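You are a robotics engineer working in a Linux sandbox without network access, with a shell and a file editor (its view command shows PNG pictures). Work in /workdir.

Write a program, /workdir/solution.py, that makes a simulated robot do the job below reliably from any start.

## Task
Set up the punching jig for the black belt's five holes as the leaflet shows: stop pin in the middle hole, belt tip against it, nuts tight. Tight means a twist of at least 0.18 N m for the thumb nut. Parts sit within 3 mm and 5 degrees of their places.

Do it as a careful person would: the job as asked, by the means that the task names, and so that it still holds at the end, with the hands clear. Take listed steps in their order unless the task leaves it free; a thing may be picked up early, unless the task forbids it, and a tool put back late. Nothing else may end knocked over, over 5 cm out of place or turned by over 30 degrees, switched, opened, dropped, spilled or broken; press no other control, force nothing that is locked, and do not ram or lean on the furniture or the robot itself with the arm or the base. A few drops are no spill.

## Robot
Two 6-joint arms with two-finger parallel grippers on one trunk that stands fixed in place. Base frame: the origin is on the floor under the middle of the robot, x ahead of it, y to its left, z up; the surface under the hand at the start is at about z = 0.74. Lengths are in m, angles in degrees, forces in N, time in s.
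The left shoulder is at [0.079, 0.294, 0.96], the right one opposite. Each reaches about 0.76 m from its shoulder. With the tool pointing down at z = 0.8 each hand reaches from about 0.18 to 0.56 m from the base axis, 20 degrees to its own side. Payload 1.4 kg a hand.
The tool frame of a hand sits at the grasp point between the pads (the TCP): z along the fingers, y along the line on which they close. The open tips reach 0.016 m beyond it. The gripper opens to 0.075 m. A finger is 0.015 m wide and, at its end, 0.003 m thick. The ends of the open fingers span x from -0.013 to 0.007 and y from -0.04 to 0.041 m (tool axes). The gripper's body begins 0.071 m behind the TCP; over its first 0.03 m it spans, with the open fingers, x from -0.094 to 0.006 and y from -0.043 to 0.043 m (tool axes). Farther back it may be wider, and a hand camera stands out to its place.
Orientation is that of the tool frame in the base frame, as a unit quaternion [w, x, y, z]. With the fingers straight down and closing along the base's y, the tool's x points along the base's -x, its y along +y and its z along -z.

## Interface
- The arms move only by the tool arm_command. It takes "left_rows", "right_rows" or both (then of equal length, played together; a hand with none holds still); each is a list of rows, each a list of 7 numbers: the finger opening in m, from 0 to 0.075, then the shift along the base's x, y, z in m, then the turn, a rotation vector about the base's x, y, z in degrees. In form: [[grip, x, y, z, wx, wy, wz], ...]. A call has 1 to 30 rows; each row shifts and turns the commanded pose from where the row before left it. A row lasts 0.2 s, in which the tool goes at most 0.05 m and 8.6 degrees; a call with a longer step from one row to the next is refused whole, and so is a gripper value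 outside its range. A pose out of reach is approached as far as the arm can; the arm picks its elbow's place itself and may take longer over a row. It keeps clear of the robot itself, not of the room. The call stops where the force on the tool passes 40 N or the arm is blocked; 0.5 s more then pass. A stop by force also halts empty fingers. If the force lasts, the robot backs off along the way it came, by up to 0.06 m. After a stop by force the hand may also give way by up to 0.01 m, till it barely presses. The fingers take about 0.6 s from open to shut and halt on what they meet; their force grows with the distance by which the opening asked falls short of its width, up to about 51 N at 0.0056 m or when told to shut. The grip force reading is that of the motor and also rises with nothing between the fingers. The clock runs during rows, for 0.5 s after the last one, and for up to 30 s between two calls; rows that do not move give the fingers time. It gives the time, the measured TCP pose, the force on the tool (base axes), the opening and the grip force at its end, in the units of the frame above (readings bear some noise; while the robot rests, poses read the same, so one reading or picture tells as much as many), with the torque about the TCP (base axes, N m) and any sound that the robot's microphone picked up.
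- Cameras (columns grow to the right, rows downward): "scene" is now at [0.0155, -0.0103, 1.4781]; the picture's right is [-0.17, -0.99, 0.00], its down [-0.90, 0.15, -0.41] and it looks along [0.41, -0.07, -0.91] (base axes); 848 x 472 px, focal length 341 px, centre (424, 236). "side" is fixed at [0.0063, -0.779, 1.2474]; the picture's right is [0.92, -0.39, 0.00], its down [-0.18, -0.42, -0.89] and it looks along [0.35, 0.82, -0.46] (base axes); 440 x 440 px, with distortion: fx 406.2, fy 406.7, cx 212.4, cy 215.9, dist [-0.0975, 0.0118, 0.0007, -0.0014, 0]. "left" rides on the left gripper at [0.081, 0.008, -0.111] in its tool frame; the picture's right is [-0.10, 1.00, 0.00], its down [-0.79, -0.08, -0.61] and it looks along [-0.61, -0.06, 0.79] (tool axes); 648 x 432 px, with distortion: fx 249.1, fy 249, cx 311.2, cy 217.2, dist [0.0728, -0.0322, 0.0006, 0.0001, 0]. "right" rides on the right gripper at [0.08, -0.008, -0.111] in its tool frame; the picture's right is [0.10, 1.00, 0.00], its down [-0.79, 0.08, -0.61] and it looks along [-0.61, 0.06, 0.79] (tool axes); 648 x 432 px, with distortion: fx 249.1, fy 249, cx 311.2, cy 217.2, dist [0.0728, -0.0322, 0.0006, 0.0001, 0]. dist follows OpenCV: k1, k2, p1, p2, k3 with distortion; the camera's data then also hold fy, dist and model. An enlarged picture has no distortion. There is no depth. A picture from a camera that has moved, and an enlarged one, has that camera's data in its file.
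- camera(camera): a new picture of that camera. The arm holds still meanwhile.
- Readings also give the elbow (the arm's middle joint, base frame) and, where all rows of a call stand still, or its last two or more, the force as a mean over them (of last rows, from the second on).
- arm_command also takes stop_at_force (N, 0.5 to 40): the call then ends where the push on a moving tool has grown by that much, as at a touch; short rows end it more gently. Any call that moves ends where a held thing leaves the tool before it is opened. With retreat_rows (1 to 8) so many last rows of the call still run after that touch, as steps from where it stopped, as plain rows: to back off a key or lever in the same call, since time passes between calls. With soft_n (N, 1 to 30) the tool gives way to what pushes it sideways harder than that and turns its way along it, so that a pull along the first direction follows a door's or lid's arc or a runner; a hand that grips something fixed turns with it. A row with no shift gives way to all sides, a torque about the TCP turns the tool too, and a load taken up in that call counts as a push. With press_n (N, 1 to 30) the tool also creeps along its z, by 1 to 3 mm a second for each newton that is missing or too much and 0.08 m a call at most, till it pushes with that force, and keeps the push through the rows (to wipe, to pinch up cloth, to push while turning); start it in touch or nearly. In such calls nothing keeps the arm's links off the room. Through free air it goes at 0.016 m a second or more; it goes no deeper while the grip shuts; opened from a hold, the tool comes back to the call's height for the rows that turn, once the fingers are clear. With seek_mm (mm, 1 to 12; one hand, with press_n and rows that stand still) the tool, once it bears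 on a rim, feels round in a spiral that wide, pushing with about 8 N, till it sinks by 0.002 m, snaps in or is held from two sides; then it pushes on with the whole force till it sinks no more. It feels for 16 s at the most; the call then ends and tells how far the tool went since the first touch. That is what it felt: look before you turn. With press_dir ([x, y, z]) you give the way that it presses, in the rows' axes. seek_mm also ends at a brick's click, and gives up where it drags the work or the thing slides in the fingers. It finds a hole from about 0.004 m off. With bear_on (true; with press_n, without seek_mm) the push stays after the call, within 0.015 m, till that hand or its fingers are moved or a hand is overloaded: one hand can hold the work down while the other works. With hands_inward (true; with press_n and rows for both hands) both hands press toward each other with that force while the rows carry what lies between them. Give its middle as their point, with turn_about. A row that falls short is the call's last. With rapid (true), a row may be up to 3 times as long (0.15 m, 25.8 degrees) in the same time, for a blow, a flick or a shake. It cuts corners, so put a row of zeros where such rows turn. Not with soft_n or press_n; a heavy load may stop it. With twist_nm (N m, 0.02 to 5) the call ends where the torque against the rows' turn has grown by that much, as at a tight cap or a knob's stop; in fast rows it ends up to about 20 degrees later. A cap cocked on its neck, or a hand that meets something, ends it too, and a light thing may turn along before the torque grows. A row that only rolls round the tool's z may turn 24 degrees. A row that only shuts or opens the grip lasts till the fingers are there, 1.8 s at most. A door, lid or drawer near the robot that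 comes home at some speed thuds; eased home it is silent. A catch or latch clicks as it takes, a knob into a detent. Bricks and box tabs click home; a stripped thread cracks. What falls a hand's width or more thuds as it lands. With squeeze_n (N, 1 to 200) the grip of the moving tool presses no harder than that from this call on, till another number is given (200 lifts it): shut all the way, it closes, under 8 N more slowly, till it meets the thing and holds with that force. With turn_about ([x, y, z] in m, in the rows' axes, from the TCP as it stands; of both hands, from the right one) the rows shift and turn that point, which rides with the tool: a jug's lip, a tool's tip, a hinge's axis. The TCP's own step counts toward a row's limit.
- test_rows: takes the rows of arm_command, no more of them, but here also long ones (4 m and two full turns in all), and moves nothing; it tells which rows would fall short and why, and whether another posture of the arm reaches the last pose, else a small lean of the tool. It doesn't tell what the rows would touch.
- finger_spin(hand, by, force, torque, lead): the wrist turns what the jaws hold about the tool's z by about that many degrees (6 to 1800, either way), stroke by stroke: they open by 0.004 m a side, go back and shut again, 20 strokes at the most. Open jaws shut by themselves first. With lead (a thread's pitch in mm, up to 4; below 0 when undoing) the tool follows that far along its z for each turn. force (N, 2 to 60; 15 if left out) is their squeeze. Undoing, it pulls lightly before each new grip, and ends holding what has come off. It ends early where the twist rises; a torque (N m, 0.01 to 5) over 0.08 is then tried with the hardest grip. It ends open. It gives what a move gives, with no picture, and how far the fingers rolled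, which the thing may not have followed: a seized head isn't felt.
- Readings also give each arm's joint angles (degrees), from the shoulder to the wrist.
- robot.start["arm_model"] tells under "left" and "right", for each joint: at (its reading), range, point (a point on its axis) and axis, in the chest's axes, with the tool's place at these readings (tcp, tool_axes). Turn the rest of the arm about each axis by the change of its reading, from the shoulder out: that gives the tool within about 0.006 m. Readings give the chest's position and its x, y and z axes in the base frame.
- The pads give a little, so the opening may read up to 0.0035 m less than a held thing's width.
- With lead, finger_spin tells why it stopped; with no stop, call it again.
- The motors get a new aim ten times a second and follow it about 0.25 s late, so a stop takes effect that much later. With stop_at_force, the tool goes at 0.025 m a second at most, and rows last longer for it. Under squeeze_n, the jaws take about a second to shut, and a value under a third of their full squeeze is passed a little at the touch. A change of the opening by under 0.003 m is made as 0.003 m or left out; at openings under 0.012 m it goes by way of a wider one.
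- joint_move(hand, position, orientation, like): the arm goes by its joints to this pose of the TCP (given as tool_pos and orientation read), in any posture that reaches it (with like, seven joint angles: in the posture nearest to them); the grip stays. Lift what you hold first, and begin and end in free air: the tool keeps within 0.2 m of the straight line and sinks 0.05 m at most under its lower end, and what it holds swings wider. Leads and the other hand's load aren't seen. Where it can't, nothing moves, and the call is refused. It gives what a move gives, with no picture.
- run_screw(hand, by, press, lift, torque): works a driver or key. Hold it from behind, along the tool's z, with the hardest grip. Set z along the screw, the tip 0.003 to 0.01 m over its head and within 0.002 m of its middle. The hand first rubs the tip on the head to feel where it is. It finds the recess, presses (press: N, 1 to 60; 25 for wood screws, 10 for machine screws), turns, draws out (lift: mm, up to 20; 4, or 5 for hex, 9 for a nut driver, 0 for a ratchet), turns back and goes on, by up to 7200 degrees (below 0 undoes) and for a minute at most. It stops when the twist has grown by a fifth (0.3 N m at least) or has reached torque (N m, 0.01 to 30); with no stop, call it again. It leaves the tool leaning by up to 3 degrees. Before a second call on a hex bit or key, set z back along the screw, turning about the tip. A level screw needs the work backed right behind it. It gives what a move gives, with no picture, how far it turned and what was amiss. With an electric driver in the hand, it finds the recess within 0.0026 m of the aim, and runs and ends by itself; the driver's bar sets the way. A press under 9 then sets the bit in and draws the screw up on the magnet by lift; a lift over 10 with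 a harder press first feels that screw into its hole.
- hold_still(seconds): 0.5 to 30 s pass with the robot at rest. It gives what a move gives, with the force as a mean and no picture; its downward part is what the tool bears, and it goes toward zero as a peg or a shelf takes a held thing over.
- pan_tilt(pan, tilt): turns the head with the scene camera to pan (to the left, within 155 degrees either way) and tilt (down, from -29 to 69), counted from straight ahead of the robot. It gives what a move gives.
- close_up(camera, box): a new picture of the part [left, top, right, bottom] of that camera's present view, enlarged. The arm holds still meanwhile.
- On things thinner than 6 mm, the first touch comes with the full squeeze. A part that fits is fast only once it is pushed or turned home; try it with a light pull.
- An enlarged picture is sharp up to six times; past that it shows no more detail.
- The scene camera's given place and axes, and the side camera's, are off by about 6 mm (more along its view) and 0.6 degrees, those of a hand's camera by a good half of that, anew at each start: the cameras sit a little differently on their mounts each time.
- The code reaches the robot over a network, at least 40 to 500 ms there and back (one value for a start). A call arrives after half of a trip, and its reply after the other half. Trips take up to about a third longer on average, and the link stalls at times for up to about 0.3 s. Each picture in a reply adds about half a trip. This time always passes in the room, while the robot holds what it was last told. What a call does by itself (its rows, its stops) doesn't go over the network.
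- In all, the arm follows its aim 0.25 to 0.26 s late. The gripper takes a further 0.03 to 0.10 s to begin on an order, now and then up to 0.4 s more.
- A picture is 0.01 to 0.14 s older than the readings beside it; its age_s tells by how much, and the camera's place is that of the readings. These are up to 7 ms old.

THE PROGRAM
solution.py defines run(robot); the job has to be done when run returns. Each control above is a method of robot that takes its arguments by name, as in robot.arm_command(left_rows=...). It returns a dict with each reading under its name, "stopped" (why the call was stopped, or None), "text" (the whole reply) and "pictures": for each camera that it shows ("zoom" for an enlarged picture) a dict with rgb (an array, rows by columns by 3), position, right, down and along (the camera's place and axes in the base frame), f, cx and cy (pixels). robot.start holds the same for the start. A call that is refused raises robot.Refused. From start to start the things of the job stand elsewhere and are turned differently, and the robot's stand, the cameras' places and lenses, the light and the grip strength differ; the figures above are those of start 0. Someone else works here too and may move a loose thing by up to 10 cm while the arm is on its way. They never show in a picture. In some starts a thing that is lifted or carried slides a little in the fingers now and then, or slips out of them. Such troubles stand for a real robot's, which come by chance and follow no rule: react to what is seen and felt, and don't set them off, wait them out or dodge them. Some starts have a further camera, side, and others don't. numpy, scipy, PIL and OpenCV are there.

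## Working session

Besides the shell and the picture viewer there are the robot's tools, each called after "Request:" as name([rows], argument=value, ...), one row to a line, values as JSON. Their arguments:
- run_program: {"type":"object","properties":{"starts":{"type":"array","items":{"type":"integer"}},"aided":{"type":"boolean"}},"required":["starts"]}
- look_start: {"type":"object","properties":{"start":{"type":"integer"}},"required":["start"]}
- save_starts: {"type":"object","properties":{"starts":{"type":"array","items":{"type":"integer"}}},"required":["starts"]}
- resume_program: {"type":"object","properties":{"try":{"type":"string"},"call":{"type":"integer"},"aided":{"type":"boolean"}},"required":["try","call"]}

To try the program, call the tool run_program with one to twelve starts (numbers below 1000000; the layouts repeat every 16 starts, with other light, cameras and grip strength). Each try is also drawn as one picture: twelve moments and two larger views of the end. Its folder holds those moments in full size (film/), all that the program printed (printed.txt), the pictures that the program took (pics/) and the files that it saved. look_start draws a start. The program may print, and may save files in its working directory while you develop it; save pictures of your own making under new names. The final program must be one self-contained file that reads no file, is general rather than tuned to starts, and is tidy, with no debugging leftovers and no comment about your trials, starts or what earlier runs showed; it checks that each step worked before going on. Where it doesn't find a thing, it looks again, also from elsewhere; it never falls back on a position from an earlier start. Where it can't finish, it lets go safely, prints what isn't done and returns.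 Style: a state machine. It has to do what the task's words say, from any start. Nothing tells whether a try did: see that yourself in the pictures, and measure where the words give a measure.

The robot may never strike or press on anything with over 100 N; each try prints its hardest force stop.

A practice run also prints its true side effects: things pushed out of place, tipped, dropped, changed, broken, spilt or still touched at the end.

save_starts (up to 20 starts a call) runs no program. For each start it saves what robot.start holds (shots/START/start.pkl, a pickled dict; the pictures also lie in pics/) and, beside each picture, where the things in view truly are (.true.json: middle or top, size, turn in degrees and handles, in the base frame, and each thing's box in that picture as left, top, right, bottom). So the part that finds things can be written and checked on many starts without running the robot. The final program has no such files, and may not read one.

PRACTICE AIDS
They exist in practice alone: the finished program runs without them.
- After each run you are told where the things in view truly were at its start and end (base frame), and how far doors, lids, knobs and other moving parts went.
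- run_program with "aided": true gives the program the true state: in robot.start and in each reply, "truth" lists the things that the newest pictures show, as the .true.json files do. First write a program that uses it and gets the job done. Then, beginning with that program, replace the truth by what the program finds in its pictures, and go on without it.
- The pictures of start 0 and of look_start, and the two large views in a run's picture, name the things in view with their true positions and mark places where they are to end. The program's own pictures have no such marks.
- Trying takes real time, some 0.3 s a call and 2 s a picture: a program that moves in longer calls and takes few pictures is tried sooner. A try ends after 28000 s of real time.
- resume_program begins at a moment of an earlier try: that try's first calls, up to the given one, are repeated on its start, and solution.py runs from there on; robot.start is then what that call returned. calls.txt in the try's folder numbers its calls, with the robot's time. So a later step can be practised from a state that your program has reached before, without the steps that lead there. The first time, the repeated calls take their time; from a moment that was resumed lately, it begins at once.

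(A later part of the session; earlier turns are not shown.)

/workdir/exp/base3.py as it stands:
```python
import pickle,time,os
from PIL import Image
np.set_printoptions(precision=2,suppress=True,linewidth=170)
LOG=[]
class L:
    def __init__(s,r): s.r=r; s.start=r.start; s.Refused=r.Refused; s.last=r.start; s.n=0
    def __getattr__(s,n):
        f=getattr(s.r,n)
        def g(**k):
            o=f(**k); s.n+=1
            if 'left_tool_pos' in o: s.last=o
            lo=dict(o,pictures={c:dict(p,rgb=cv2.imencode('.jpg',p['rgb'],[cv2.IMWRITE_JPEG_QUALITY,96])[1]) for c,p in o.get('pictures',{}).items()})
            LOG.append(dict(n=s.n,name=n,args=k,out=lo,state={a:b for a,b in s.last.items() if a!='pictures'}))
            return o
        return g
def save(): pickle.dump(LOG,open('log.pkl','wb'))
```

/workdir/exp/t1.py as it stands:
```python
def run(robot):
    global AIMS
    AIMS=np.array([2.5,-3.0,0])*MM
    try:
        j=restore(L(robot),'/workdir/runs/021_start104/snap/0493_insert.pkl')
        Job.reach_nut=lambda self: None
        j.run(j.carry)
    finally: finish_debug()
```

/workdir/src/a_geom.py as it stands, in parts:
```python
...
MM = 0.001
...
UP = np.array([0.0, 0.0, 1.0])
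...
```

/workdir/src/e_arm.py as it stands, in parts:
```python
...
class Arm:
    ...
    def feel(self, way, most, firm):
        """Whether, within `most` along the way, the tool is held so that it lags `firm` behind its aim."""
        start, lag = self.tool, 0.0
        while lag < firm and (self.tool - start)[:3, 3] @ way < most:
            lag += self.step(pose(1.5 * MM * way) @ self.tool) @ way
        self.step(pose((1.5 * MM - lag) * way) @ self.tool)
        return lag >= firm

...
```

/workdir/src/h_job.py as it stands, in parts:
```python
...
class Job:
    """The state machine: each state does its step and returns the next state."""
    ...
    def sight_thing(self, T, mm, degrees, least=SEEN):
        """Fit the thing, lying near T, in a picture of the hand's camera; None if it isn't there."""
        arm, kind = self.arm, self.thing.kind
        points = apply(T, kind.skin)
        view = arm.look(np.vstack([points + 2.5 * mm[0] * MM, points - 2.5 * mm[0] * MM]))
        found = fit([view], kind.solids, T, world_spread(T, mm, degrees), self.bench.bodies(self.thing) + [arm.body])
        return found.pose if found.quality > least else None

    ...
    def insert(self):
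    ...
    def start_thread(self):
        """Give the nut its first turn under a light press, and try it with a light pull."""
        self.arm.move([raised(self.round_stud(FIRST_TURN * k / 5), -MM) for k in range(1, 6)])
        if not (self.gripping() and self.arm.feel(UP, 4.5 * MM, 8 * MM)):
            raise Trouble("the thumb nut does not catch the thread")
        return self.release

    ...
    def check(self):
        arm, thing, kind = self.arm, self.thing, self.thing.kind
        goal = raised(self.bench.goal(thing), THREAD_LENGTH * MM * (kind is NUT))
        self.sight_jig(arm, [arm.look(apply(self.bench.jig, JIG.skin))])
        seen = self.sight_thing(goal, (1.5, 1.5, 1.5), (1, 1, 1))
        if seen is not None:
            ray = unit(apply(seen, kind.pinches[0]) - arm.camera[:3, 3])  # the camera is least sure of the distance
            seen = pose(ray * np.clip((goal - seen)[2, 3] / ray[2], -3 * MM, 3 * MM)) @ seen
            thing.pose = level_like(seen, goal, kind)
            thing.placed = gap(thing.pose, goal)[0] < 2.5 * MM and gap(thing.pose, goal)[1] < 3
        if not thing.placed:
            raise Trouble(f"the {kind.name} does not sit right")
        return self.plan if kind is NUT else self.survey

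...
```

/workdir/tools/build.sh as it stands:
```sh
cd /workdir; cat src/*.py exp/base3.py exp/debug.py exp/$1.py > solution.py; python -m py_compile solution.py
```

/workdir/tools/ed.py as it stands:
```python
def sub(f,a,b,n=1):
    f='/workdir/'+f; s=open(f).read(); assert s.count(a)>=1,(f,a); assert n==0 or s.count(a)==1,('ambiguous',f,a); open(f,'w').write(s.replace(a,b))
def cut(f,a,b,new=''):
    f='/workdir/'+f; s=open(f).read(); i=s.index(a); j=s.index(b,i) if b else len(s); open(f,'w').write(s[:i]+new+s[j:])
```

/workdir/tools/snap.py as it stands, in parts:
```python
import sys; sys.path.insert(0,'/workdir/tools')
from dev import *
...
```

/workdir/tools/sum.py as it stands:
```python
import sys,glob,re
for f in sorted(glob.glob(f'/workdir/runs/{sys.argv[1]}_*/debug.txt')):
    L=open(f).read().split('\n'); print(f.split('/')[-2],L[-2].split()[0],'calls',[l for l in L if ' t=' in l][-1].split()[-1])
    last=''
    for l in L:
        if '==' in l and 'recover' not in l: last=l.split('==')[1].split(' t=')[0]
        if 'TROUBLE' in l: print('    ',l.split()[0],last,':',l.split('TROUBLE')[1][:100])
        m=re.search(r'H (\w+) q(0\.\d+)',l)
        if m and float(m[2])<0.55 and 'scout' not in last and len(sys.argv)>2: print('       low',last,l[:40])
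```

```bash
cd /workdir && cut -c1-150 runs/026_start104/debug.txt
```

```text
493 == carry thumb nut t=881
495   settle 0 calls, left [ 0.01  0.21 -0.2  -0.05  0.01 -0.21]
495 == align thumb nut t=884
497   fit 1 H jig q0.70 1625 [ 0.12  0.71  0.46  0.01 -0.06  0.02]
497   fit 2 H nut q0.82 271 [-0.2   0.27  0.54 -0.35 -0.23 -0.  ]
499   settle 2 calls, left [-0.09 -0.18 -0.12 -0.26 -0.11  0.32]
501   fit 3 H jig q0.67 1584 [ 0.61 -1.16 -0.12  0.05  0.02 -0.11]
501   fit 4 H nut q0.85 272 [ 0.01  0.02 -0.01 -0.06 -0.09 -0.  ]
504   settle 3 calls, left [ 0.09  0.17  0.04 -0.02  0.04 -0.13]
506   fit 5 H jig q0.68 1576 [ 0.38 -0.56  0.19 -0.02 -0.02 -0.02]
506   fit 6 H nut q0.86 273 [ 0.01 -0.   -0.01 -0.02 -0.09 -0.  ]
506 == insert thumb nut t=894
507     step [ 0.15 -0.11 -2.78] short [ 0.45 -0.08  0.02] F [-0.1  0.1  1. ] T [0.01 0.01 0.  ]
508     step [ 0.27 -0.1  -1.5 ] short [-0.13  0.41  0.49] F [-1.8 -0.5  0.1] T [ 0.03  0.01 -0.02]
509     step [ 0.   0.  -1.5] short [-0.   -0.19 -0.8 ] F [-2.9 -0.6  2.7] T [-0.05 -0.06 -0.01]
510     step [ 0.   0.  -1.5] short [-0.1   0.31 -1.4 ] F [-0.2  0.4  4. ] T [-0.07  0.01 -0.03]
511     step [ 0.   0.  -1.5] short [ 0.39 -0.39 -1.2 ] F [1.3 0.2 6.5] T [-0.11 -0.03 -0.04]
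512     step [0.  0.  1.9] short [-0.3   0.2   1.61] F [ 0.  -0.2  3.1] T [-0.09 -0.01  0.01]
512   lower -> -0.1 off [-0.26 -0.19  0.19]
512 == start_thread thumb nut t=902
514     step [0.  0.  1.5] short [-0.   0.   1.2] F [ 2.1 -1.   2.9] T [0.   0.06 0.  ]
515     step [0.  0.  1.5] short [-0.1  0.4  0.9] F [-0.3  0.5 -0.2] T [ 0.05 -0.03  0.02]
516     step [0.  0.  1.5] short [-0.01  1.1   0.86] F [ 0.1 -0.6 -0.4] T [0.03 0.   0.03]
517     step [0.  0.  1.5] short [1.29 0.61 0.56] F [ 1.8  0.6 -1.6] T [0.05 0.01 0.08]
518     step [0.  0.  1.5] short [-0.    0.5   0.39] F [-0.1 -0.1 -1.6] T [0.02 0.03 0.01]
519     step [0.  0.  1.5] short [-0.    0.09  0.1 ] F [ 0.4  0.1 -1.6] T [0.03 0.02 0.03]
520     step [ 0.    0.   -2.51] short [ 0.2  -0.78 -1.39] F [ 1.5  0.7 -0.1] T [0.03 0.03 0.02]
520    TROUBLE the thumb nut does not catch the thread
520 == recover thumb nut t=913
520 == carry thumb nut t=913
522   settle 0 calls, left [ 0.31 -0.55 -0.3  -0.29  0.21  0.07]
522 == align thumb nut t=916
524   fit 7 H jig q0.69 1622 [ 0.17 -0.15 -0.39  0.01 -0.1  -0.17]
524   fit 8 H nut q0.83 268 [-0.11  0.1   0.26  0.    0.01  0.  ]
526   settle 2 calls, left [-0.1   0.62  0.02 -0.   -0.06 -0.09]
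528   fit 9 H jig q0.69 1596 [-0.05  0.2   0.02 -0.02 -0.02  0.  ]
528   fit 10 H nut q0.85 270 [ 0.07 -0.05 -0.15 -0.07 -0.08 -0.  ]
528 == insert thumb nut t=920
529     step [-0.09  0.34 -2.8 ] short [ 0.22 -0.64 -0.48] F [-0.5 -0.7  0. ] T [ 0.    0.01 -0.01]
530     step [ 0.03 -0.05 -1.5 ] short [-0.05 -0.34  0.12] F [ 0.  -0.5  0.5] T [-0.04  0.03  0.  ]
531     step [ 0.   0.  -1.5] short [ 0.5   0.5  -0.21] F [ 0.2 -1.1  0.3] T [-0.01  0.02  0.  ]
532     step [ 0.   0.  -1.5] short [ 0.11  0.09 -1.19] F [2.1 1.4 4.2] T [-0.07  0.03 -0.01]
533     step [ 0.   0.  -1.5] short [-0.29 -1.1  -0.26] F [1.9 0.4 3.9] T [-0.06 -0.11  0.  ]
534     step [ 0.   0.  -1.5] short [ 0.1  0.  -1.3] F [3.3 0.5 6.2] T [-0.06 -0.11  0.01]
535     step [0.   0.   2.31] short [ 0.   -0.1   2.03] F [ 2.1 -0.2  3.4] T [-0.02 -0.13 -0.01]
535   lower -> -1.2 off [-0.42  1.02 -0.9 ]
535 == start_thread thumb nut t=930
537     step [0.  0.  1.5] short [ 0.2  -0.21  1.1 ] F [2.5 0.3 1.6] T [-0.06  0.02  0.06]
538     step [0.  0.  1.5] short [-0.2  0.2  1.4] F [-1.4 -0.4 -2.5] T [0.1  0.01 0.03]
539     step [0.  0.  1.5] short [-0.2   0.39  1.2 ] F [-2.8 -0.4 -5.6] T [0.16 0.01 0.06]
540     step [0.  0.  1.5] short [-0.   -0.1   1.39] F [-0.8 -0.6 -6.2] T [ 0.18 -0.03  0.06]
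541     step [0.  0.  1.5] short [ 0.4 -0.4  0.9] F [ 0.   1.1 -8.5] T [0.19 0.15 0.03]
542     step [0.  0.  1.5] short [-0.1   0.59  1.09] F [  0.6   2.  -10.4] T [0.19 0.11 0.03]
543     step [0.  0.  1.5] short [-0.2   0.3   1.39] F [ -1.9   1.3 -13.2] T [0.18 0.01 0.07]
544     step [ 0.    0.   -6.98] short [-0.59 -0.01 -5.67] F [-0.1  2.1 -2.2] T [-0.01  0.04 -0.01]
544 == release thumb nut t=942
547 == check thumb nut t=947
548   fit 11 H jig q0.83 738 [ 0.07  0.37 -0.03  0.01  0.02  0.06]
549   fit 12 H nut q0.71 280 [ 0.28 -0.18  0.52  0.39 -0.26  0.  ]
549    sits [0.43 0.32 7.5  0.   0.   0.  ]
549 == plan thumb nut t=947
```

```bash
cd /workdir && python - <<'E'
import sys; sys.path.insert(0,'/workdir/tools')
from ed import *
H='src/h_job.py'
sub(H,'self.arm.feel(UP, 4.5 * MM, 8 * MM)','self.arm.feel(UP, 4 * MM, 7 * MM)')
sub(H,'seen = self.sight_thing(goal, (1.5, 1.5, 1.5), (1, 1, 1))','seen = self.sight_thing(goal, (1.5, 1.5, 1.5), (1, 1, 1))')
open('/workdir/'+H,'a').write('''

def run(robot):
    Job(robot).run()
''')
E
sh tools/build.sh full
```

```text
(no output)
```

Request:
run_program(starts=[116,122,126,125,127,118,113,119,123,120])

```text
start 116: the program ran to its end; ended at 1083 s after 668 calls; force stops 0; side effects: none; picture: runs/027_start116/film.png
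truly, at the start (base frame, m): punching pad middle [0.452, 0.325, 0.745], turned -168.0 degrees; stop pin middle [0.323, -0.096, 0.754], turned -23.0 degrees; pointed belt blank middle [0.254, 0.01, 0.77], turned -96.0 degrees; punch guide middle [0.317, 0.251, 0.754], turned -83.0 degrees; drive punch middle [0.47, -0.233, 0.782], turned -90.0 degrees; drive punch middle [0.47, -0.269, 0.782], turned -90.0 degrees; drive punch middle [0.47, -0.305, 0.782], turned -90.0 degrees; drive punch middle [0.47, -0.341, 0.782], turned -90.0 degrees; drive punch middle [0.47, -0.377, 0.782], turned -90.0 degrees; striking bar middle [0.507, 0.087, 0.749], turned 71.0 degrees; thumb nut middle [0.179, -0.148, 0.747], turned 133.0 degrees; thumb nut middle [0.373, -0.341, 0.747], turned -81.0 degrees; brass buckle prong middle [0.282, -0.554, 0.751], turned to -0.0 degrees (shut 0.0, open 75.0); brass buckle middle [0.287, -0.598, 0.744], turned -84.0 degrees; belt keeper middle [0.405, -0.57, 0.747], turned -75.0 degrees; leather washer middle [0.36, 0.433, 0.745], turned -90.0 degrees
truly, at the end (base frame, m): punching pad middle [0.395, -0.02, 0.755], turned 90.0 degrees; stop pin middle [0.395, 0.094, 0.765], turned -129.0 degrees; pointed belt blank middle [0.395, -0.04, 0.79], turned -90.0 degrees; punch guide middle [0.395, -0.02, 0.778], turned 90.0 degrees; drive punch middle [0.47, -0.233, 0.782], turned -90.0 degrees; drive punch middle [0.47, -0.269, 0.782], turned -90.0 degrees; drive punch middle [0.47, -0.305, 0.782], turned -90.0 degrees; drive punch middle [0.47, -0.341, 0.782], turned -90.0 degrees; drive punch middle [0.47, -0.377, 0.782], turned -90.0 degrees; striking bar middle [0.507, 0.087, 0.749], turned 71.0 degrees; thumb nut middle [0.179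, -0.148, 0.747], turned 133.0 degrees; thumb nut middle [0.426, 0.04, 0.799], turned -51.0 degrees; brass buckle prong middle [0.282, -0.554, 0.751], turned to -0.0 degrees (shut 0.0, open 75.0); brass buckle middle [0.287, -0.598, 0.744], turned -84.0 degrees; leather washer middle [0.285, 0.561, 0.745], turned -90.0 degrees; leather washer middle [0.285, 0.497, 0.745], turned -90.0 degrees
truly, parts that move: brass buckle prong turns from 0 (shut) to 75 (open) degrees: -0 at the start, -0 to -0 on the way, -0 at the end
plan: no way was found to take the thumb nut to its place
plan: no way was found to take the thumb nut to its place
plan: no way was found to take the thumb nut to its place
plan: no way was found to take the thumb nut to its place
plan: no way was found to take the thumb nut to its place
plan: no way was found to take the thumb nut to its place
plan: no way was found to take the thumb nut to its place
plan: no way was found to take the thumb nut to its place
plan: no way was found to take the thumb nut to its place
plan: no way was found to take the thumb nut to its place
plan: no way was found to take the thumb nut to its place
plan: no way was found to take the thumb nut to its place
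not done: placing the thumb nut
not done: placing the punch
not done: placing the punch
not done: placing the punch
not done: placing the punch
not done: placing the punch
not done: placing the striking bar

start 122: the program ran to its end; ended at 943 s after 568 calls; force stops 0; side effects: none; picture: runs/027_start122/film.png
truly, at the start (base frame, m): punching pad middle [0.456, 0.126, 0.745], turned -142.0 degrees; stop pin middle [0.368, -0.416, 0.754], turned -1.0 degrees; pointed belt blank middle [0.581, -0.47, 0.77], turned 131.0 degrees; punch guide middle [0.251, -0.057, 0.754], turned -100.0 degrees; drive punch middle [0.47, -0.333, 0.782], turned -90.0 degrees; drive punch middle [0.47, -0.369, 0.782], turned -90.0 degrees; drive punch middle [0.47, -0.405, 0.782], turned -90.0 degrees; drive punch middle [0.47, -0.441, 0.782], turned -90.0 degrees; drive punch middle [0.47, -0.477, 0.782], turned -90.0 degrees; striking bar middle [0.484, 0.231, 0.749], turned -151.0 degrees; thumb nut middle [0.188, -0.232, 0.747], turned -122.0 degrees; thumb nut middle [0.374, -0.46, 0.747], turned 106.0 degrees; brass buckle prong middle [0.282, -0.654, 0.751], turned to -0.0 degrees (shut 0.0, open 75.0); brass buckle middle [0.287, -0.698, 0.744], turned -84.0 degrees; leather washer middle [0.285, 0.333, 0.745], turned -90.0 degrees; leather washer middle [0.36, 0.333, 0.745], turned -90.0 degrees
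truly, at the end (base frame, m): punching pad middle [0.395, -0.12, 0.755], turned 90.0 degrees; stop pin middle [0.395, -0.006, 0.765], turned -120.0 degrees; pointed belt blank middle [0.395, -0.14, 0.79], turned -90.0 degrees; punch guide middle [0.395, -0.12, 0.778], turned -90.0 degrees; drive punch middle [0.47, -0.333, 0.782], turned -90.0 degrees; drive punch middle [0.47, -0.369, 0.782], turned -90.0 degrees; drive punch middle [0.47, -0.405, 0.782], turned -90.0 degrees; drive punch middle [0.47, -0.441, 0.782], turned -90.0 degrees; drive punch middle [0.47, -0.477, 0.782], turned -90.0 degrees; striking bar middle [0.484, 0.231, 0.749], turned -151.0 degrees; thumb nut middle [0.188, -0.232, 0.747], turned -122.0 degrees; thumb nut middle [0.426, -0.06, 0.799], turned 33.0 degrees; leather washer middle [0.285, 0.525, 0.745], turned -90.0 degrees; leather washer middle [0.285, 0.461, 0.745], turned -90.0 degrees; brass buckle prong middle [0.282, -0.654, 0.751], turned to -0.0 degrees (shut 0.0, open 75.0); brass buckle middle [0.287, -0.698, 0.744], turned -84.0 degrees
truly, parts that move: brass buckle prong turns from 0 (shut) to 75 (open) degrees: -0 at the start, -0 to -0 on the way, -0 at the end
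approach: the thumb nut is not where it was
approach: the thumb nut is not where it was
approach: the thumb nut is not where it was
approach: the thumb nut is not where it was
plan: no way was found to take the thumb nut to its place
plan: no way was found to take the thumb nut to its place
plan: no way was found to take the thumb nut to its place
plan: no way was found to take the thumb nut to its place
plan: no way was found to take the thumb nut to its place
plan: no way was found to take the thumb nut to its place
plan: no way was found to take the thumb nut to its place
plan: no way was found to take the thumb nut to its place
plan: no way was found to take the thumb nut to its place
plan: no way was found to take the thumb nut to its place
plan: no way was found to take the thumb nut to its place
plan: no way was found to take the thumb nut to its place
not done: placing the thumb nut
not done: placing the punch
not done: placing the punch
not done: placing the punch
not done: placing the punch
not done: placing the punch
not done: placing the striking bar

start 126: the program ran to its end; ended at 1772 s after 1292 calls; force stops 0; side effects: none; picture: runs/027_start126/film.png
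truly, at the start (base frame, m): punching pad middle [0.482, 0.05, 0.745], turned 101.0 degrees; stop pin middle [0.25, -0.144, 0.754], turned -117.0 degrees; pointed belt blank middle [0.221, 0.007, 0.77], turned -74.0 degrees; punch guide middle [0.331, 0.273, 0.754], turned 160.0 degrees; drive punch middle [0.47, -0.233, 0.782], turned -90.0 degrees; drive punch middle [0.47, -0.269, 0.782], turned -90.0 degrees; drive punch middle [0.47, -0.305, 0.782], turned -90.0 degrees; drive punch middle [0.47, -0.341, 0.782], turned -90.0 degrees; drive punch middle [0.47, -0.377, 0.782], turned -90.0 degrees; striking bar middle [0.485, 0.293, 0.749], turned -34.0 degrees; thumb nut middle [0.286, -0.257, 0.747], turned 36.0 degrees; thumb nut middle [0.187, -0.26, 0.747], turned -59.0 degrees; leather washer middle [0.285, 0.433, 0.745], turned -90.0 degrees; leather washer middle [0.36, 0.433, 0.745], turned -90.0 degrees; brass pommel middle [0.435, 0.433, 0.749], turned -90.0 degrees; punching leaflet middle [0.667, -0.068, 0.873], turned -77.0 degrees
truly, at the end (base frame, m): punching pad middle [0.395, -0.02, 0.755], turned 90.0 degrees; stop pin middle [0.395, 0.094, 0.765], turned -117.0 degrees; pointed belt blank middle [0.395, -0.04, 0.79], turned -90.0 degrees; punch guide middle [0.395, -0.019, 0.778], turned 90.0 degrees; drive punch middle [0.47, -0.233, 0.782], turned -90.0 degrees; drive punch middle [0.47, -0.269, 0.782], turned -90.0 degrees; drive punch middle [0.47, -0.305, 0.782], turned -90.0 degrees; drive punch middle [0.47, -0.341, 0.782], turned -90.0 degrees; drive punch middle [0.47, -0.377, 0.782], turned -90.0 degrees; striking bar middle [0.485, 0.293, 0.749], turned -34.0 degrees; thumb nut middle [0.426, 0.04, 0.799], turned -66.0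 degrees; thumb nut middle [0.187, -0.26, 0.747], turned -59.0 degrees; brass buckle prong middle [0.282, -0.554, 0.751], turned to -0.0 degrees (shut 0.0, open 75.0); brass buckle middle [0.287, -0.598, 0.744], turned -84.0 degrees; leather washer middle [0.285, 0.561, 0.745], turned -90.0 degrees; leather washer middle [0.285, 0.497, 0.745], turned -90.0 degrees
truly, parts that move: brass buckle prong turns from 0 (shut) to 75 (open) degrees: -0 at the start, -0 to -0 on the way, -0 at the end
approach: the guide is not where it was
plan: no way was found to take the thumb nut to its place
scout: the thumb nut is not to be seen
plan: no way was found to take the thumb nut to its place
scout: the thumb nut is not to be seen
plan: no way was found to take the thumb nut to its place
plan: no way was found to take the thumb nut to its place
scout: the thumb nut is not to be seen
plan: no way was found to take the thumb nut to its place
scout: the thumb nut is not to be seen
plan: no way was found to take the thumb nut to its place
scout: the thumb nut is not to be seen
plan: no way was found to take the thumb nut to its place
not done: placing the thumb nut
not done: placing the punch
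not done: placing the punch
not done: placing the punch
not done: placing the punch
not done: placing the punch
not done: placing the striking bar

start 125: the program ran to its end; ended at 1583 s after 1011 calls; force stops 0; side effects: none; picture: runs/027_start125/film.png
truly, at the start (base frame, m): punching pad middle [0.526, 0.142, 0.745], turned -88.0 degrees; stop pin middle [0.488, -0.391, 0.754], turned 11.0 degrees; pointed belt blank middle [0.317, -0.132, 0.77], turned -106.0 degrees; punch guide middle [0.35, 0.094, 0.754], turned -93.0 degrees; drive punch middle [0.57, -0.333, 0.782], turned -90.0 degrees; drive punch middle [0.57, -0.369, 0.782], turned -90.0 degrees; drive punch middle [0.57, -0.405, 0.782], turned -90.0 degrees; drive punch middle [0.57, -0.441, 0.782], turned -90.0 degrees; drive punch middle [0.57, -0.477, 0.782], turned -90.0 degrees; striking bar middle [0.578, 0.115, 0.749], turned -91.0 degrees; thumb nut middle [0.422, -0.148, 0.747], turned -169.0 degrees; thumb nut middle [0.32, -0.433, 0.747], turned 164.0 degrees; brass buckle prong middle [0.382, -0.654, 0.751], turned to -0.0 degrees (shut 0.0, open 75.0); brass buckle middle [0.387, -0.698, 0.744], turned -84.0 degrees; leather washer middle [0.385, 0.333, 0.745], turned -90.0 degrees; leather washer middle [0.46, 0.333, 0.745], turned -90.0 degrees
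truly, at the end (base frame, m): punching pad middle [0.495, -0.121, 0.755], turned -90.0 degrees; stop pin middle [0.495, -0.006, 0.765], turned -80.0 degrees; pointed belt blank middle [0.496, -0.14, 0.79], turned -90.0 degrees; punch guide middle [0.495, -0.12, 0.778], turned -90.0 degrees; drive punch middle [0.495, -0.076, 0.799], turned -59.0 degrees; drive punch middle [0.495, -0.097, 0.799], turned 30.0 degrees; drive punch middle [0.495, -0.12, 0.799], turned 46.0 degrees; drive punch middle [0.495, -0.141, 0.799], turned 30.0 degrees; drive punch middle [0.495, -0.164, 0.799], turned 45.0 degrees; striking bar middle [0.495, -0.119, 0.837], turned -90.0 degrees; thumb nut middle [0.526, -0.06, 0.799], turned -167.0 degrees; thumb nut middle [0.464, -0.18, 0.799], turned 67.0 degrees; leather washer middle [0.385, 0.525, 0.745], turned -90.0 degrees; brass buckle prong middle [0.382, -0.654, 0.751], turned to -0.0 degrees (shut 0.0, open 75.0); leather washer middle [0.385, 0.461, 0.745], turned -90.0 degrees; brass buckle middle [0.387, -0.698, 0.744], turned -84.0 degrees
truly, parts that move: brass buckle prong turns from 0 (shut) to 75 (open) degrees: -0 at the start, -0 to -0 on the way, -0 at the end
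approach: the punch is not where it was

start 127: the program ran to its end; ended at 1529 s after 972 calls; force stops 0; side effects: none; picture: runs/027_start127/film.png
truly, at the start (base frame, m): punching pad middle [0.603, 0.074, 0.745], turned -65.0 degrees; stop pin middle [0.429, -0.249, 0.754], turned 14.0 degrees; pointed belt blank middle [0.319, -0.12, 0.77], turned -89.0 degrees; punch guide middle [0.361, 0.178, 0.754], turned -69.0 degrees; drive punch middle [0.57, -0.283, 0.782], turned -90.0 degrees; drive punch middle [0.57, -0.319, 0.782], turned -90.0 degrees; drive punch middle [0.57, -0.355, 0.782], turned -90.0 degrees; drive punch middle [0.57, -0.391, 0.782], turned -90.0 degrees; drive punch middle [0.57, -0.427, 0.782], turned -90.0 degrees; striking bar middle [0.61, 0.291, 0.749], turned 115.0 degrees; thumb nut middle [0.382, -0.19, 0.747], turned 37.0 degrees; thumb nut middle [0.345, -0.346, 0.747], turned 47.0 degrees; brass buckle prong middle [0.382, -0.604, 0.751], turned to -0.0 degrees (shut 0.0, open 75.0); brass buckle middle [0.387, -0.648, 0.744], turned -84.0 degrees; leather washer middle [0.385, 0.383, 0.745], turned -90.0 degrees; leather washer middle [0.46, 0.383, 0.745], turned -90.0 degrees
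truly, at the end (base frame, m): punching pad middle [0.495, -0.07, 0.755], turned -90.0 degrees; stop pin middle [0.495, 0.044, 0.765], turned 27.0 degrees; pointed belt blank middle [0.495, -0.09, 0.79], turned -90.0 degrees; punch guide middle [0.495, -0.071, 0.778], turned -90.0 degrees; drive punch middle [0.495, -0.027, 0.799], turned 90.0 degrees; drive punch middle [0.495, -0.048, 0.799], turned 90.0 degrees; drive punch middle [0.495, -0.07, 0.799], turned 90.0 degrees; drive punch middle [0.495, -0.093, 0.799], turned 90.0 degrees; drive punch middle [0.495, -0.115, 0.799], turned 60.0 degrees; striking bar middle [0.495, -0.07, 0.837], turned 90.0 degrees; thumb nut middle [0.526, -0.01, 0.799], turned 46.0 degrees; thumb nut middle [0.464, -0.13, 0.799], turned -26.0 degrees; brass buckle prong middle [0.382, -0.604, 0.751], turned to -0.0 degrees (shut 0.0, open 75.0); leather washer middle [0.385, 0.511, 0.745], turned -90.0 degrees; leather washer middle [0.385, 0.575, 0.745], turned -90.0 degrees; brass buckle middle [0.387, -0.648, 0.744], turned -84.0 degrees
truly, parts that move: brass buckle prong turns from 0 (shut) to 75 (open) degrees: -0 at the start, -0 to -0 on the way, -0 at the end

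start 118: the program ran to its end; ended at 1758 s after 1013 calls; force stops 0; side effects: none; picture: runs/027_start118/film.png
truly, at the start (base frame, m): punching pad middle [0.529, 0.256, 0.745], turned 159.0 degrees; stop pin middle [0.539, -0.197, 0.754], turned 135.0 degrees; pointed belt blank middle [0.252, -0.105, 0.77], turned 91.0 degrees; punch guide middle [0.297, 0.203, 0.754], turned 122.0 degrees; drive punch middle [0.47, -0.283, 0.782], turned -90.0 degrees; drive punch middle [0.47, -0.319, 0.782], turned -90.0 degrees; drive punch middle [0.47, -0.355, 0.782], turned -90.0 degrees; drive punch middle [0.47, -0.391, 0.782], turned -90.0 degrees; drive punch middle [0.47, -0.427, 0.782], turned -90.0 degrees; striking bar middle [0.455, 0.143, 0.749], turned 135.0 degrees; thumb nut middle [0.27, -0.314, 0.747], turned 129.0 degrees; thumb nut middle [0.362, -0.445, 0.747], turned -104.0 degrees; brass buckle prong middle [0.282, -0.604, 0.751], turned to -0.0 degrees (shut 0.0, open 75.0); leather washer middle [0.285, 0.383, 0.745], turned -90.0 degrees; leather washer middle [0.36, 0.383, 0.745], turned -90.0 degrees; brass buckle middle [0.287, -0.648, 0.744], turned -84.0 degrees
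truly, at the end (base frame, m): punching pad middle [0.395, -0.071, 0.755], turned 90.0 degrees; stop pin middle [0.395, 0.044, 0.765], turned -11.0 degrees; pointed belt blank middle [0.395, -0.09, 0.79], turned -90.0 degrees; punch guide middle [0.395, -0.07, 0.778], turned -90.0 degrees; drive punch middle [0.395, -0.026, 0.799], turned 120.0 degrees; drive punch middle [0.395, -0.048, 0.799], turned 120.0 degrees; drive punch middle [0.395, -0.07, 0.799], turned 105.0 degrees; drive punch middle [0.395, -0.092, 0.799], turned 105.0 degrees; drive punch middle [0.395, -0.114, 0.799], turned -45.0 degrees; striking bar middle [0.396, -0.069, 0.837], turned 90.0 degrees; thumb nut middle [0.364, -0.13, 0.799], turned -2.0 degrees; thumb nut middle [0.426, -0.01, 0.799], turned 154.0 degrees; leather washer middle [0.285, 0.575, 0.745], turned -90.0 degrees; brass buckle prong middle [0.282, -0.604, 0.751], turned to -0.0 degrees (shut 0.0, open 75.0); leather washer middle [0.285, 0.511, 0.745], turned -90.0 degrees; brass buckle middle [0.287, -0.648, 0.744], turned -84.0 degrees
truly, parts that move: brass buckle prong turns from 0 (shut) to 75 (open) degrees: -0 at the start, -0 to -0 on the way, -0 at the end
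approach: the guide is not where it was

start 113: the program ran to its end; ended at 1578 s after 1031 calls; force stops 0; side effects: none; picture: runs/027_start113/film.png
truly, at the start (base frame, m): punching pad middle [0.584, 0.36, 0.745], turned 162.0 degrees; stop pin middle [0.381, -0.285, 0.748], turned 100.0 degrees; pointed belt blank middle [0.312, -0.048, 0.77], turned -71.0 degrees; punch guide middle [0.291, 0.204, 0.754], turned 70.0 degrees; drive punch middle [0.52, -0.233, 0.782], turned -90.0 degrees; drive punch middle [0.52, -0.269, 0.782], turned -90.0 degrees; drive punch middle [0.52, -0.305, 0.782], turned -90.0 degrees; drive punch middle [0.52, -0.341, 0.782], turned -90.0 degrees; drive punch middle [0.52, -0.377, 0.782], turned -90.0 degrees; striking bar middle [0.508, 0.242, 0.749], turned 180.0 degrees; thumb nut middle [0.348, -0.248, 0.747], turned 101.0 degrees; thumb nut middle [0.284, -0.227, 0.747], turned -111.0 degrees; brass buckle prong middle [0.332, -0.554, 0.751], turned to -0.0 degrees (shut 0.0, open 75.0); brass buckle middle [0.337, -0.598, 0.744], turned -84.0 degrees; leather washer middle [0.335, 0.433, 0.745], turned -90.0 degrees; leather washer middle [0.41, 0.433, 0.745], turned -90.0 degrees
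truly, at the end (base frame, m): punching pad middle [0.444, -0.02, 0.755], turned 90.0 degrees; stop pin middle [0.445, 0.094, 0.765], turned -129.0 degrees; pointed belt blank middle [0.446, -0.04, 0.79], turned -90.0 degrees; punch guide middle [0.445, -0.021, 0.778], turned -90.0 degrees; drive punch middle [0.445, 0.023, 0.799], turned 105.0 degrees; drive punch middle [0.444, 0.001, 0.799], turned 105.0 degrees; drive punch middle [0.445, -0.021, 0.799], turned 105.0 degrees; drive punch middle [0.445, -0.043, 0.799], turned 105.0 degrees; drive punch middle [0.444, -0.065, 0.799], turned 105.0 degrees; striking bar middle [0.444, -0.021, 0.837], turned 90.0 degrees; thumb nut middle [0.476, 0.04, 0.799], turned 103.0 degrees; thumb nut middle [0.414, -0.08, 0.799], turned 179.0 degrees; brass buckle prong middle [0.332, -0.554, 0.751], turned to -0.0 degrees (shut 0.0, open 75.0); leather washer middle [0.335, 0.561, 0.745], turned -90.0 degrees; leather washer middle [0.335, 0.497, 0.745], turned -90.0 degrees; brass buckle middle [0.337, -0.598, 0.744], turned -84.0 degrees
truly, parts that move: brass buckle prong turns from 0 (shut) to 75 (open) degrees: -0 at the start, -0 to -0 on the way, -0 at the end

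start 119: the program ran to its end; ended at 1851 s after 954 calls; force stops 0; side effects: none; picture: runs/027_start119/film.png
truly, at the start (base frame, m): punching pad middle [0.466, 0.227, 0.745], turned 22.0 degrees; stop pin middle [0.377, -0.163, 0.748], turned -177.0 degrees; pointed belt blank middle [0.25, 0.007, 0.77], turned -95.0 degrees; punch guide middle [0.259, 0.293, 0.754], turned -72.0 degrees; drive punch middle [0.47, -0.183, 0.782], turned -90.0 degrees; drive punch middle [0.47, -0.219, 0.782], turned -90.0 degrees; drive punch middle [0.47, -0.255, 0.782], turned -90.0 degrees; drive punch middle [0.47, -0.291, 0.782], turned -90.0 degrees; drive punch middle [0.47, -0.327, 0.782], turned -90.0 degrees; striking bar middle [0.52, 0.388, 0.749], turned 40.0 degrees; thumb nut middle [0.293, -0.182, 0.747], turned 180.0 degrees; thumb nut middle [0.356, -0.314, 0.747], turned -175.0 degrees; brass buckle prong middle [0.282, -0.504, 0.751], turned to -0.0 degrees (shut 0.0, open 75.0); brass buckle middle [0.287, -0.548, 0.744], turned -84.0 degrees; belt keeper middle [0.405, -0.52, 0.747], turned -75.0 degrees; leather washer middle [0.36, 0.483, 0.745], turned -90.0 degrees
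truly, at the end (base frame, m): punching pad middle [0.395, 0.03, 0.755], turned -90.0 degrees; stop pin middle [0.395, 0.144, 0.765], turned 172.0 degrees; pointed belt blank middle [0.395, 0.01, 0.79], turned -90.0 degrees; punch guide middle [0.395, 0.03, 0.778], turned -90.0 degrees; drive punch middle [0.395, 0.074, 0.799], turned 120.0 degrees; drive punch middle [0.395, 0.052, 0.799], turned 120.0 degrees; drive punch middle [0.395, 0.03, 0.799], turned 120.0 degrees; drive punch middle [0.395, 0.008, 0.799], turned -90.0 degrees; drive punch middle [0.395, -0.014, 0.799], turned 120.0 degrees; striking bar middle [0.395, 0.031, 0.837], turned -90.0 degrees; thumb nut middle [0.364, -0.03, 0.799], turned 125.0 degrees; thumb nut middle [0.426, 0.09, 0.799], turned -154.0 degrees; leather washer middle [0.285, 0.547, 0.745], turned -90.0 degrees; brass buckle prong middle [0.282, -0.504, 0.751], turned to -0.0 degrees (shut 0.0, open 75.0); leather washer middle [0.285, 0.611, 0.745], turned -90.0 degrees; brass buckle middle [0.287, -0.548, 0.744], turned -84.0 degrees
truly, parts that move: brass buckle prong turns from 0 (shut) to 75 (open) degrees: -0 at the start, -0 to -0 on the way, -0 at the end

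start 123: the program ran to its end; ended at 1644 s after 1047 calls; force stops 0; side effects: none; picture: runs/027_start123/film.png
truly, at the start (base frame, m): punching pad middle [0.538, 0.075, 0.745], turned -102.0 degrees; stop pin middle [0.469, -0.252, 0.748], turned -89.0 degrees; pointed belt blank middle [0.332, -0.029, 0.77], turned -100.0 degrees; punch guide middle [0.287, 0.197, 0.754], turned 105.0 degrees; drive punch middle [0.52, -0.233, 0.782], turned -90.0 degrees; drive punch middle [0.52, -0.269, 0.782], turned -90.0 degrees; drive punch middle [0.52, -0.305, 0.782], turned -90.0 degrees; drive punch middle [0.52, -0.341, 0.782], turned -90.0 degrees; drive punch middle [0.52, -0.377, 0.782], turned -90.0 degrees; striking bar middle [0.472, 0.266, 0.749], turned 137.0 degrees; thumb nut middle [0.364, -0.252, 0.747], turned -56.0 degrees; thumb nut middle [0.245, -0.249, 0.747], turned 77.0 degrees; brass buckle prong middle [0.332, -0.554, 0.751], turned to -0.0 degrees (shut 0.0, open 75.0); brass buckle middle [0.337, -0.598, 0.744], turned -84.0 degrees; belt keeper middle [0.455, -0.57, 0.747], turned -75.0 degrees; leather washer middle [0.335, 0.433, 0.745], turned -90.0 degrees
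truly, at the end (base frame, m): punching pad middle [0.445, -0.02, 0.755], turned 90.0 degrees; stop pin middle [0.445, 0.094, 0.765], turned -135.0 degrees; pointed belt blank middle [0.446, -0.04, 0.79], turned -90.0 degrees; punch guide middle [0.444, -0.021, 0.778], turned 90.0 degrees; drive punch middle [0.444, 0.023, 0.799], turned 120.0 degrees; drive punch middle [0.445, 0.002, 0.799], turned 120.0 degrees; drive punch middle [0.444, -0.02, 0.799], turned 120.0 degrees; drive punch middle [0.445, -0.042, 0.799], turned 120.0 degrees; drive punch middle [0.445, -0.064, 0.799], turned 105.0 degrees; striking bar middle [0.445, -0.02, 0.837], turned 90.0 degrees; thumb nut middle [0.476, 0.04, 0.799], turned -59.0 degrees; thumb nut middle [0.414, -0.08, 0.799], turned -52.0 degrees; leather washer middle [0.335, 0.561, 0.745], turned -90.0 degrees; brass buckle prong middle [0.332, -0.554, 0.751], turned to -0.0 degrees (shut 0.0, open 75.0); leather washer middle [0.335, 0.497, 0.745], turned -90.0 degrees; leather washer middle [0.335, 0.625, 0.745], turned -90.0 degrees
truly, parts that move: brass buckle prong turns from 0 (shut) to 75 (open) degrees: -0 at the start, -0 to -0 on the way, -0 at the end
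approach: the thumb nut is not where it was

start 120: the program ran to its end; ended at 1475 s after 938 calls; force stops 0; side effects: none; picture: runs/027_start120/film.png
truly, at the start (base frame, m): punching pad middle [0.56, 0.069, 0.745], turned -90.0 degrees; stop pin middle [0.418, -0.22, 0.754], turned 76.0 degrees; pointed belt blank middle [0.269, -0.053, 0.77], turned -112.0 degrees; punch guide middle [0.388, 0.226, 0.754], turned -91.0 degrees; drive punch middle [0.52, -0.233, 0.782], turned -90.0 degrees; drive punch middle [0.52, -0.269, 0.782], turned -90.0 degrees; drive punch middle [0.52, -0.305, 0.782], turned -90.0 degrees; drive punch middle [0.52, -0.341, 0.782], turned -90.0 degrees; drive punch middle [0.52, -0.377, 0.782], turned -90.0 degrees; striking bar middle [0.576, 0.319, 0.749], turned 56.0 degrees; thumb nut middle [0.393, -0.339, 0.747], turned -40.0 degrees; thumb nut middle [0.323, -0.283, 0.747], turned -72.0 degrees; brass buckle prong middle [0.332, -0.554, 0.751], turned to -0.0 degrees (shut 0.0, open 75.0); brass buckle middle [0.337, -0.598, 0.744], turned -84.0 degrees; belt keeper middle [0.455, -0.57, 0.747], turned -75.0 degrees; leather washer middle [0.335, 0.433, 0.745], turned -90.0 degrees
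truly, at the end (base frame, m): punching pad middle [0.446, -0.02, 0.755], turned -90.0 degrees; stop pin middle [0.445, 0.094, 0.765], turned 1.0 degrees; pointed belt blank middle [0.445, -0.04, 0.79], turned -90.0 degrees; punch guide middle [0.445, -0.02, 0.778], turned -90.0 degrees; drive punch middle [0.446, 0.024, 0.799], turned -30.0 degrees; drive punch middle [0.445, 0.002, 0.799], turned 120.0 degrees; drive punch middle [0.445, -0.02, 0.799], turned 120.0 degrees; drive punch middle [0.446, -0.042, 0.799], turned 120.0 degrees; drive punch middle [0.445, -0.064, 0.799], turned 119.0 degrees; striking bar middle [0.445, -0.021, 0.837], turned -90.0 degrees; thumb nut middle [0.414, -0.08, 0.799], turned -97.0 degrees; thumb nut middle [0.476, 0.04, 0.799], turned -131.0 degrees; brass buckle prong middle [0.332, -0.554, 0.751], turned to -0.0 degrees (shut 0.0, open 75.0); brass buckle middle [0.337, -0.598, 0.744], turned -84.0 degrees; leather washer middle [0.335, 0.561, 0.745], turned -90.0 degrees; leather washer middle [0.335, 0.497, 0.745], turned -90.0 degrees
truly, parts that move: brass buckle prong turns from 0 (shut) to 75 (open) degrees: -0 at the start, -0 to -0 on the way, -0 at the end
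```

```bash
cd /workdir; python tools/sum.py 027 | cut -c1-120 | uniq -f1 | head -50; for r in 116 122 126; do echo == $r; grep -n -m1 -B22 "TROUBLE.*nut" runs/027_start$r/debug.txt | cut -c1-190; done
```

```text
027_start113 1031 calls t=1578
027_start116 668 calls t=1079
     455  plan thumb nut :  no way was found to take the thumb nut to its place
027_start118 1013 calls t=1756
     241  approach guide :  the guide is not where it was
027_start119 954 calls t=1849
027_start120 938 calls t=1474
027_start122 568 calls t=888
     302  approach thumb nut :  the thumb nut is not where it was
     508  plan thumb nut :  no way was found to take the thumb nut to its place
027_start123 1047 calls t=1643
     369  approach thumb nut :  the thumb nut is not where it was
027_start125 1011 calls t=1582
     703  approach punch :  the punch is not where it was
027_start126 1292 calls t=1769
     265  approach guide :  the guide is not where it was
     526  plan thumb nut :  no way was found to take the thumb nut to its place
     625  scout thumb nut :  the thumb nut is not to be seen
     665  plan thumb nut :  no way was found to take the thumb nut to its place
     767  scout thumb nut :  the thumb nut is not to be seen
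     800  plan thumb nut :  no way was found to take the thumb nut to its place
     963  scout thumb nut :  the thumb nut is not to be seen
     999  plan thumb nut :  no way was found to take the thumb nut to its place
     1099  scout thumb nut :  the thumb nut is not to be seen
     1133  plan thumb nut :  no way was found to take the thumb nut to its place
     1241  scout thumb nut :  the thumb nut is not to be seen
     1275  plan thumb nut :  no way was found to take the thumb nut to its place
027_start127 972 calls t=1528
== 116
484-444   fit 185 S nut q0.39 179 [ 1.25 -0.61  0.24  0.01  0.02  2.86]
485-444   fit 186 S nut q0.37 190 [ 0.01  4.68 -0.97  0.    0.   -1.34]
486-444   fit 187 S nut q0.41 167 [ 0.96 -0.73  0.26 -0.    0.    0.41]
487-444   guesses thumb nut ['0.57@0.280,-0.655', '0.57@0.278,-0.654', '0.56@0.385,-0.578', '0.56@0.387,-0.582', '0.55@0.280,-0.658'] -> None
488-444 == plan thumb nut t=726
489-444 == scout thumb nut t=726
490-446   settle 1 calls, left [ 0.62 -0.3  -0.32  0.07 -0.21 -0.05]
491-448   fit 188 H nut q0.00 0 [0. 0. 0. 0. 0. 0.]
492-449   fit 189 H nut q0.00 0 [0. 0. 0. 0. 0. 0.]
493-450   fit 190 H nut q0.00 0 [0. 0. 0. 0. 0. 0.]
494-451   fit 191 H nut q0.00 0 [0. 0. 0. 0. 0. 0.]
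495-452   fit 192 H nut q0.00 0 [0. 0. 0. 0. 0. 0.]
496-452   guesses thumb nut ['0.33@0.473,-0.264', '0.32@0.474,-0.265', '0.29@0.475,-0.263', '0.28@0.472,-0.263', '0.28@0.478,-0.261'] -> None
497-453   settle 0 calls, left [ 0.16 -1.43  0.09 -0.13 -0.09  0.34]
498-455   fit 193 H nut q0.78 155 [-1.1   2.92 -1.99 -0.37  0.02 -0.01]
499-455   fit 194 H nut q0.35 223 [ 0.67 -1.17 -0.34 -0.02  0.01 -1.53]
500-455   fit 195 H nut q0.47 158 [-1.    0.83 -0.06 -0.02 -0.03  0.78]
501-455   fit 196 H nut q0.42 164 [-0.53  2.71  0.34  0.05 -0.    5.91]
502-455   fit 197 H nut q0.34 211 [ 0.69 -0.73 -0.76 -0.01 -0.01 -9.04]
503-455   fit 198 H nut q0.50 176 [-2.24  4.33  0.07  0.04  0.02 -3.15]
504-455   guesses thumb nut ['0.79@0.173,-0.167', '0.73@0.175,-0.173', '0.73@0.175,-0.171', '0.73@0.176,-0.170', '0.72@0.178,-0.174'] -> [ 0.17 -0.16  0.75]
505-455 == plan thumb nut t=739
506:455    TROUBLE no way was found to take the thumb nut to its place
== 122
292-280     step [ 0.  0. -5.] short [ 0.03 -0.2  -0.72] F [-0.3  0.9 -2.1] T [-0.01  0.01  0.  ]
293-281     step [ 0.  0. -5.] short [0.51 0.61 0.56] F [-1.9 -2.3 -1.9] T [-0.01  0.07  0.  ]
294-282     step [ 0.  0. -5.] short [-0.09  0.31  0.59] F [-3.6 -2.7 -3. ] T [0.   0.01 0.03]
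295-283     step [ 0.  0. -5.] short [-0.49 -0.3  -0.85] F [ 0.2  0.1 -2.6] T [0.01 0.02 0.02]
296-284     step [ 0.    0.   -2.76] short [ 0.52 -0.    0.12] F [-0.3  0.4 -1.9] T [-0.02  0.03  0.  ]
297-285     step [ 0.   0.  -1.5] short [-0.6   0.   -0.41] F [-0.2  0.  -0.5] T [ 0.2  -0.09  0.  ]
298-286     step [ 0.   0.  -1.5] short [-0.18 -0.61 -1.12] F [-0.1 -0.4  2.3] T [ 0.42 -0.16  0.06]
299-287     step [0.   0.   1.25] short [0.01 0.   0.96] F [-0.7  0.1  0.1] T [ 0.24 -0.08  0.01]
300-287   lower -> 0.4 off [0.37 0.25 0.71]
301-287 == release guide t=430
302-290 == check guide t=436
303-291   fit 129 H jig q0.82 350 [ 0.2  -0.31 -0.06  0.06  0.01 -0.04]
304-292   fit 130 H guide q0.84 568 [ 0.31  0.17  0.11  0.06  0.06 -0.06]
305-292    sits [-0.22  0.31  0.    0.    0.   -0.06]
306-292 == survey guide t=436
307-294   settle 0 calls, left [-0.44 -0.24  1.83  0.18 -0.06 -0.08]
308-297   fit 133 S bar q0.00 0 [0. 0. 0. 0. 0. 0.]
309-297 == plan guide t=446
310-299    plan right tilt -0 pinch [0.  0.  1.5] open 0.04 final True [-19.  35. 113.  32.  -0.  94.] [ 28.  48.  75.  57.  -0. -73.]
311-299 == approach thumb nut t=446
312-301   settle 1 calls, left [ 0.51  0.43 -0.98 -0.01 -0.05 -0.1 ]
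313-302   fit 134 H nut q0.03 198 [ 2.57  6.58  0.29 -0.   -0.    0.  ]
314:302    TROUBLE the thumb nut is not where it was
== 126
506-515   fit 201 S nut q0.36 108 [ 1.78  0.84  0.36  0.02  0.02 -2.8 ]
507-515   fit 202 S nut q0.41 109 [ 0.08 -0.21 -0.06 -0.01 -0.01 -0.75]
508-515   fit 203 S nut q0.33 209 [-0.04  0.15  0.07 -0.02 -0.01  0.04]
509-515   guesses thumb nut ['0.58@0.276,-0.641', '0.55@0.274,-0.640', '0.55@0.383,-0.564', '0.55@0.274,-0.639', '0.55@0.397,-0.565'] -> None
510-515 == plan thumb nut t=743
511-515 == scout thumb nut t=743
512-517   settle 1 calls, left [-0.82  0.38 -0.65 -0.06  0.05 -0.08]
513-519   fit 204 H nut q0.00 0 [0. 0. 0. 0. 0. 0.]
514-520   fit 205 H nut q0.00 0 [0. 0. 0. 0. 0. 0.]
515-521   fit 206 H nut q0.00 0 [0. 0. 0. 0. 0. 0.]
516-521   fit 207 H nut q0.00 0 [0. 0. 0. 0. 0. 0.]
517-521   fit 208 H nut q0.00 0 [0. 0. 0. 0. 0. 0.]
518-521   fit 209 H nut q0.00 0 [0. 0. 0. 0. 0. 0.]
519-522   fit 210 H nut q0.00 0 [0. 0. 0. 0. 0. 0.]
520-523   fit 211 H nut q0.00 0 [0. 0. 0. 0. 0. 0.]
521-523   guesses thumb nut ['0.38@0.465,-0.279', '0.38@0.462,-0.280', '0.32@0.480,-0.246', '0.29@0.483,-0.245', '0.29@0.485,-0.243'] -> None
522-524   settle 0 calls, left [ 1.08  0.23  0.62  0.02 -0.13 -0.13]
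523-526   fit 212 H nut q0.71 157 [ 0.09  0.64  0.42 -0.13 -0.1  -0.  ]
524-526   fit 213 H nut q0.47 219 [ 0.47 -0.96  0.3   0.05  0.01  3.49]
525-526   fit 214 H nut q0.42 167 [ 0.12  2.7  -0.1   0.02  0.01  1.35]
526-526   guesses thumb nut ['0.80@0.172,-0.268', '0.79@0.174,-0.275', '0.78@0.172,-0.271', '0.35@0.277,-0.542', '0.35@0.280,-0.538'] -> [ 0.17 -0.27  0.75]
527-526 == plan thumb nut t=757
528:526    TROUBLE no way was found to take the thumb nut to its place
```

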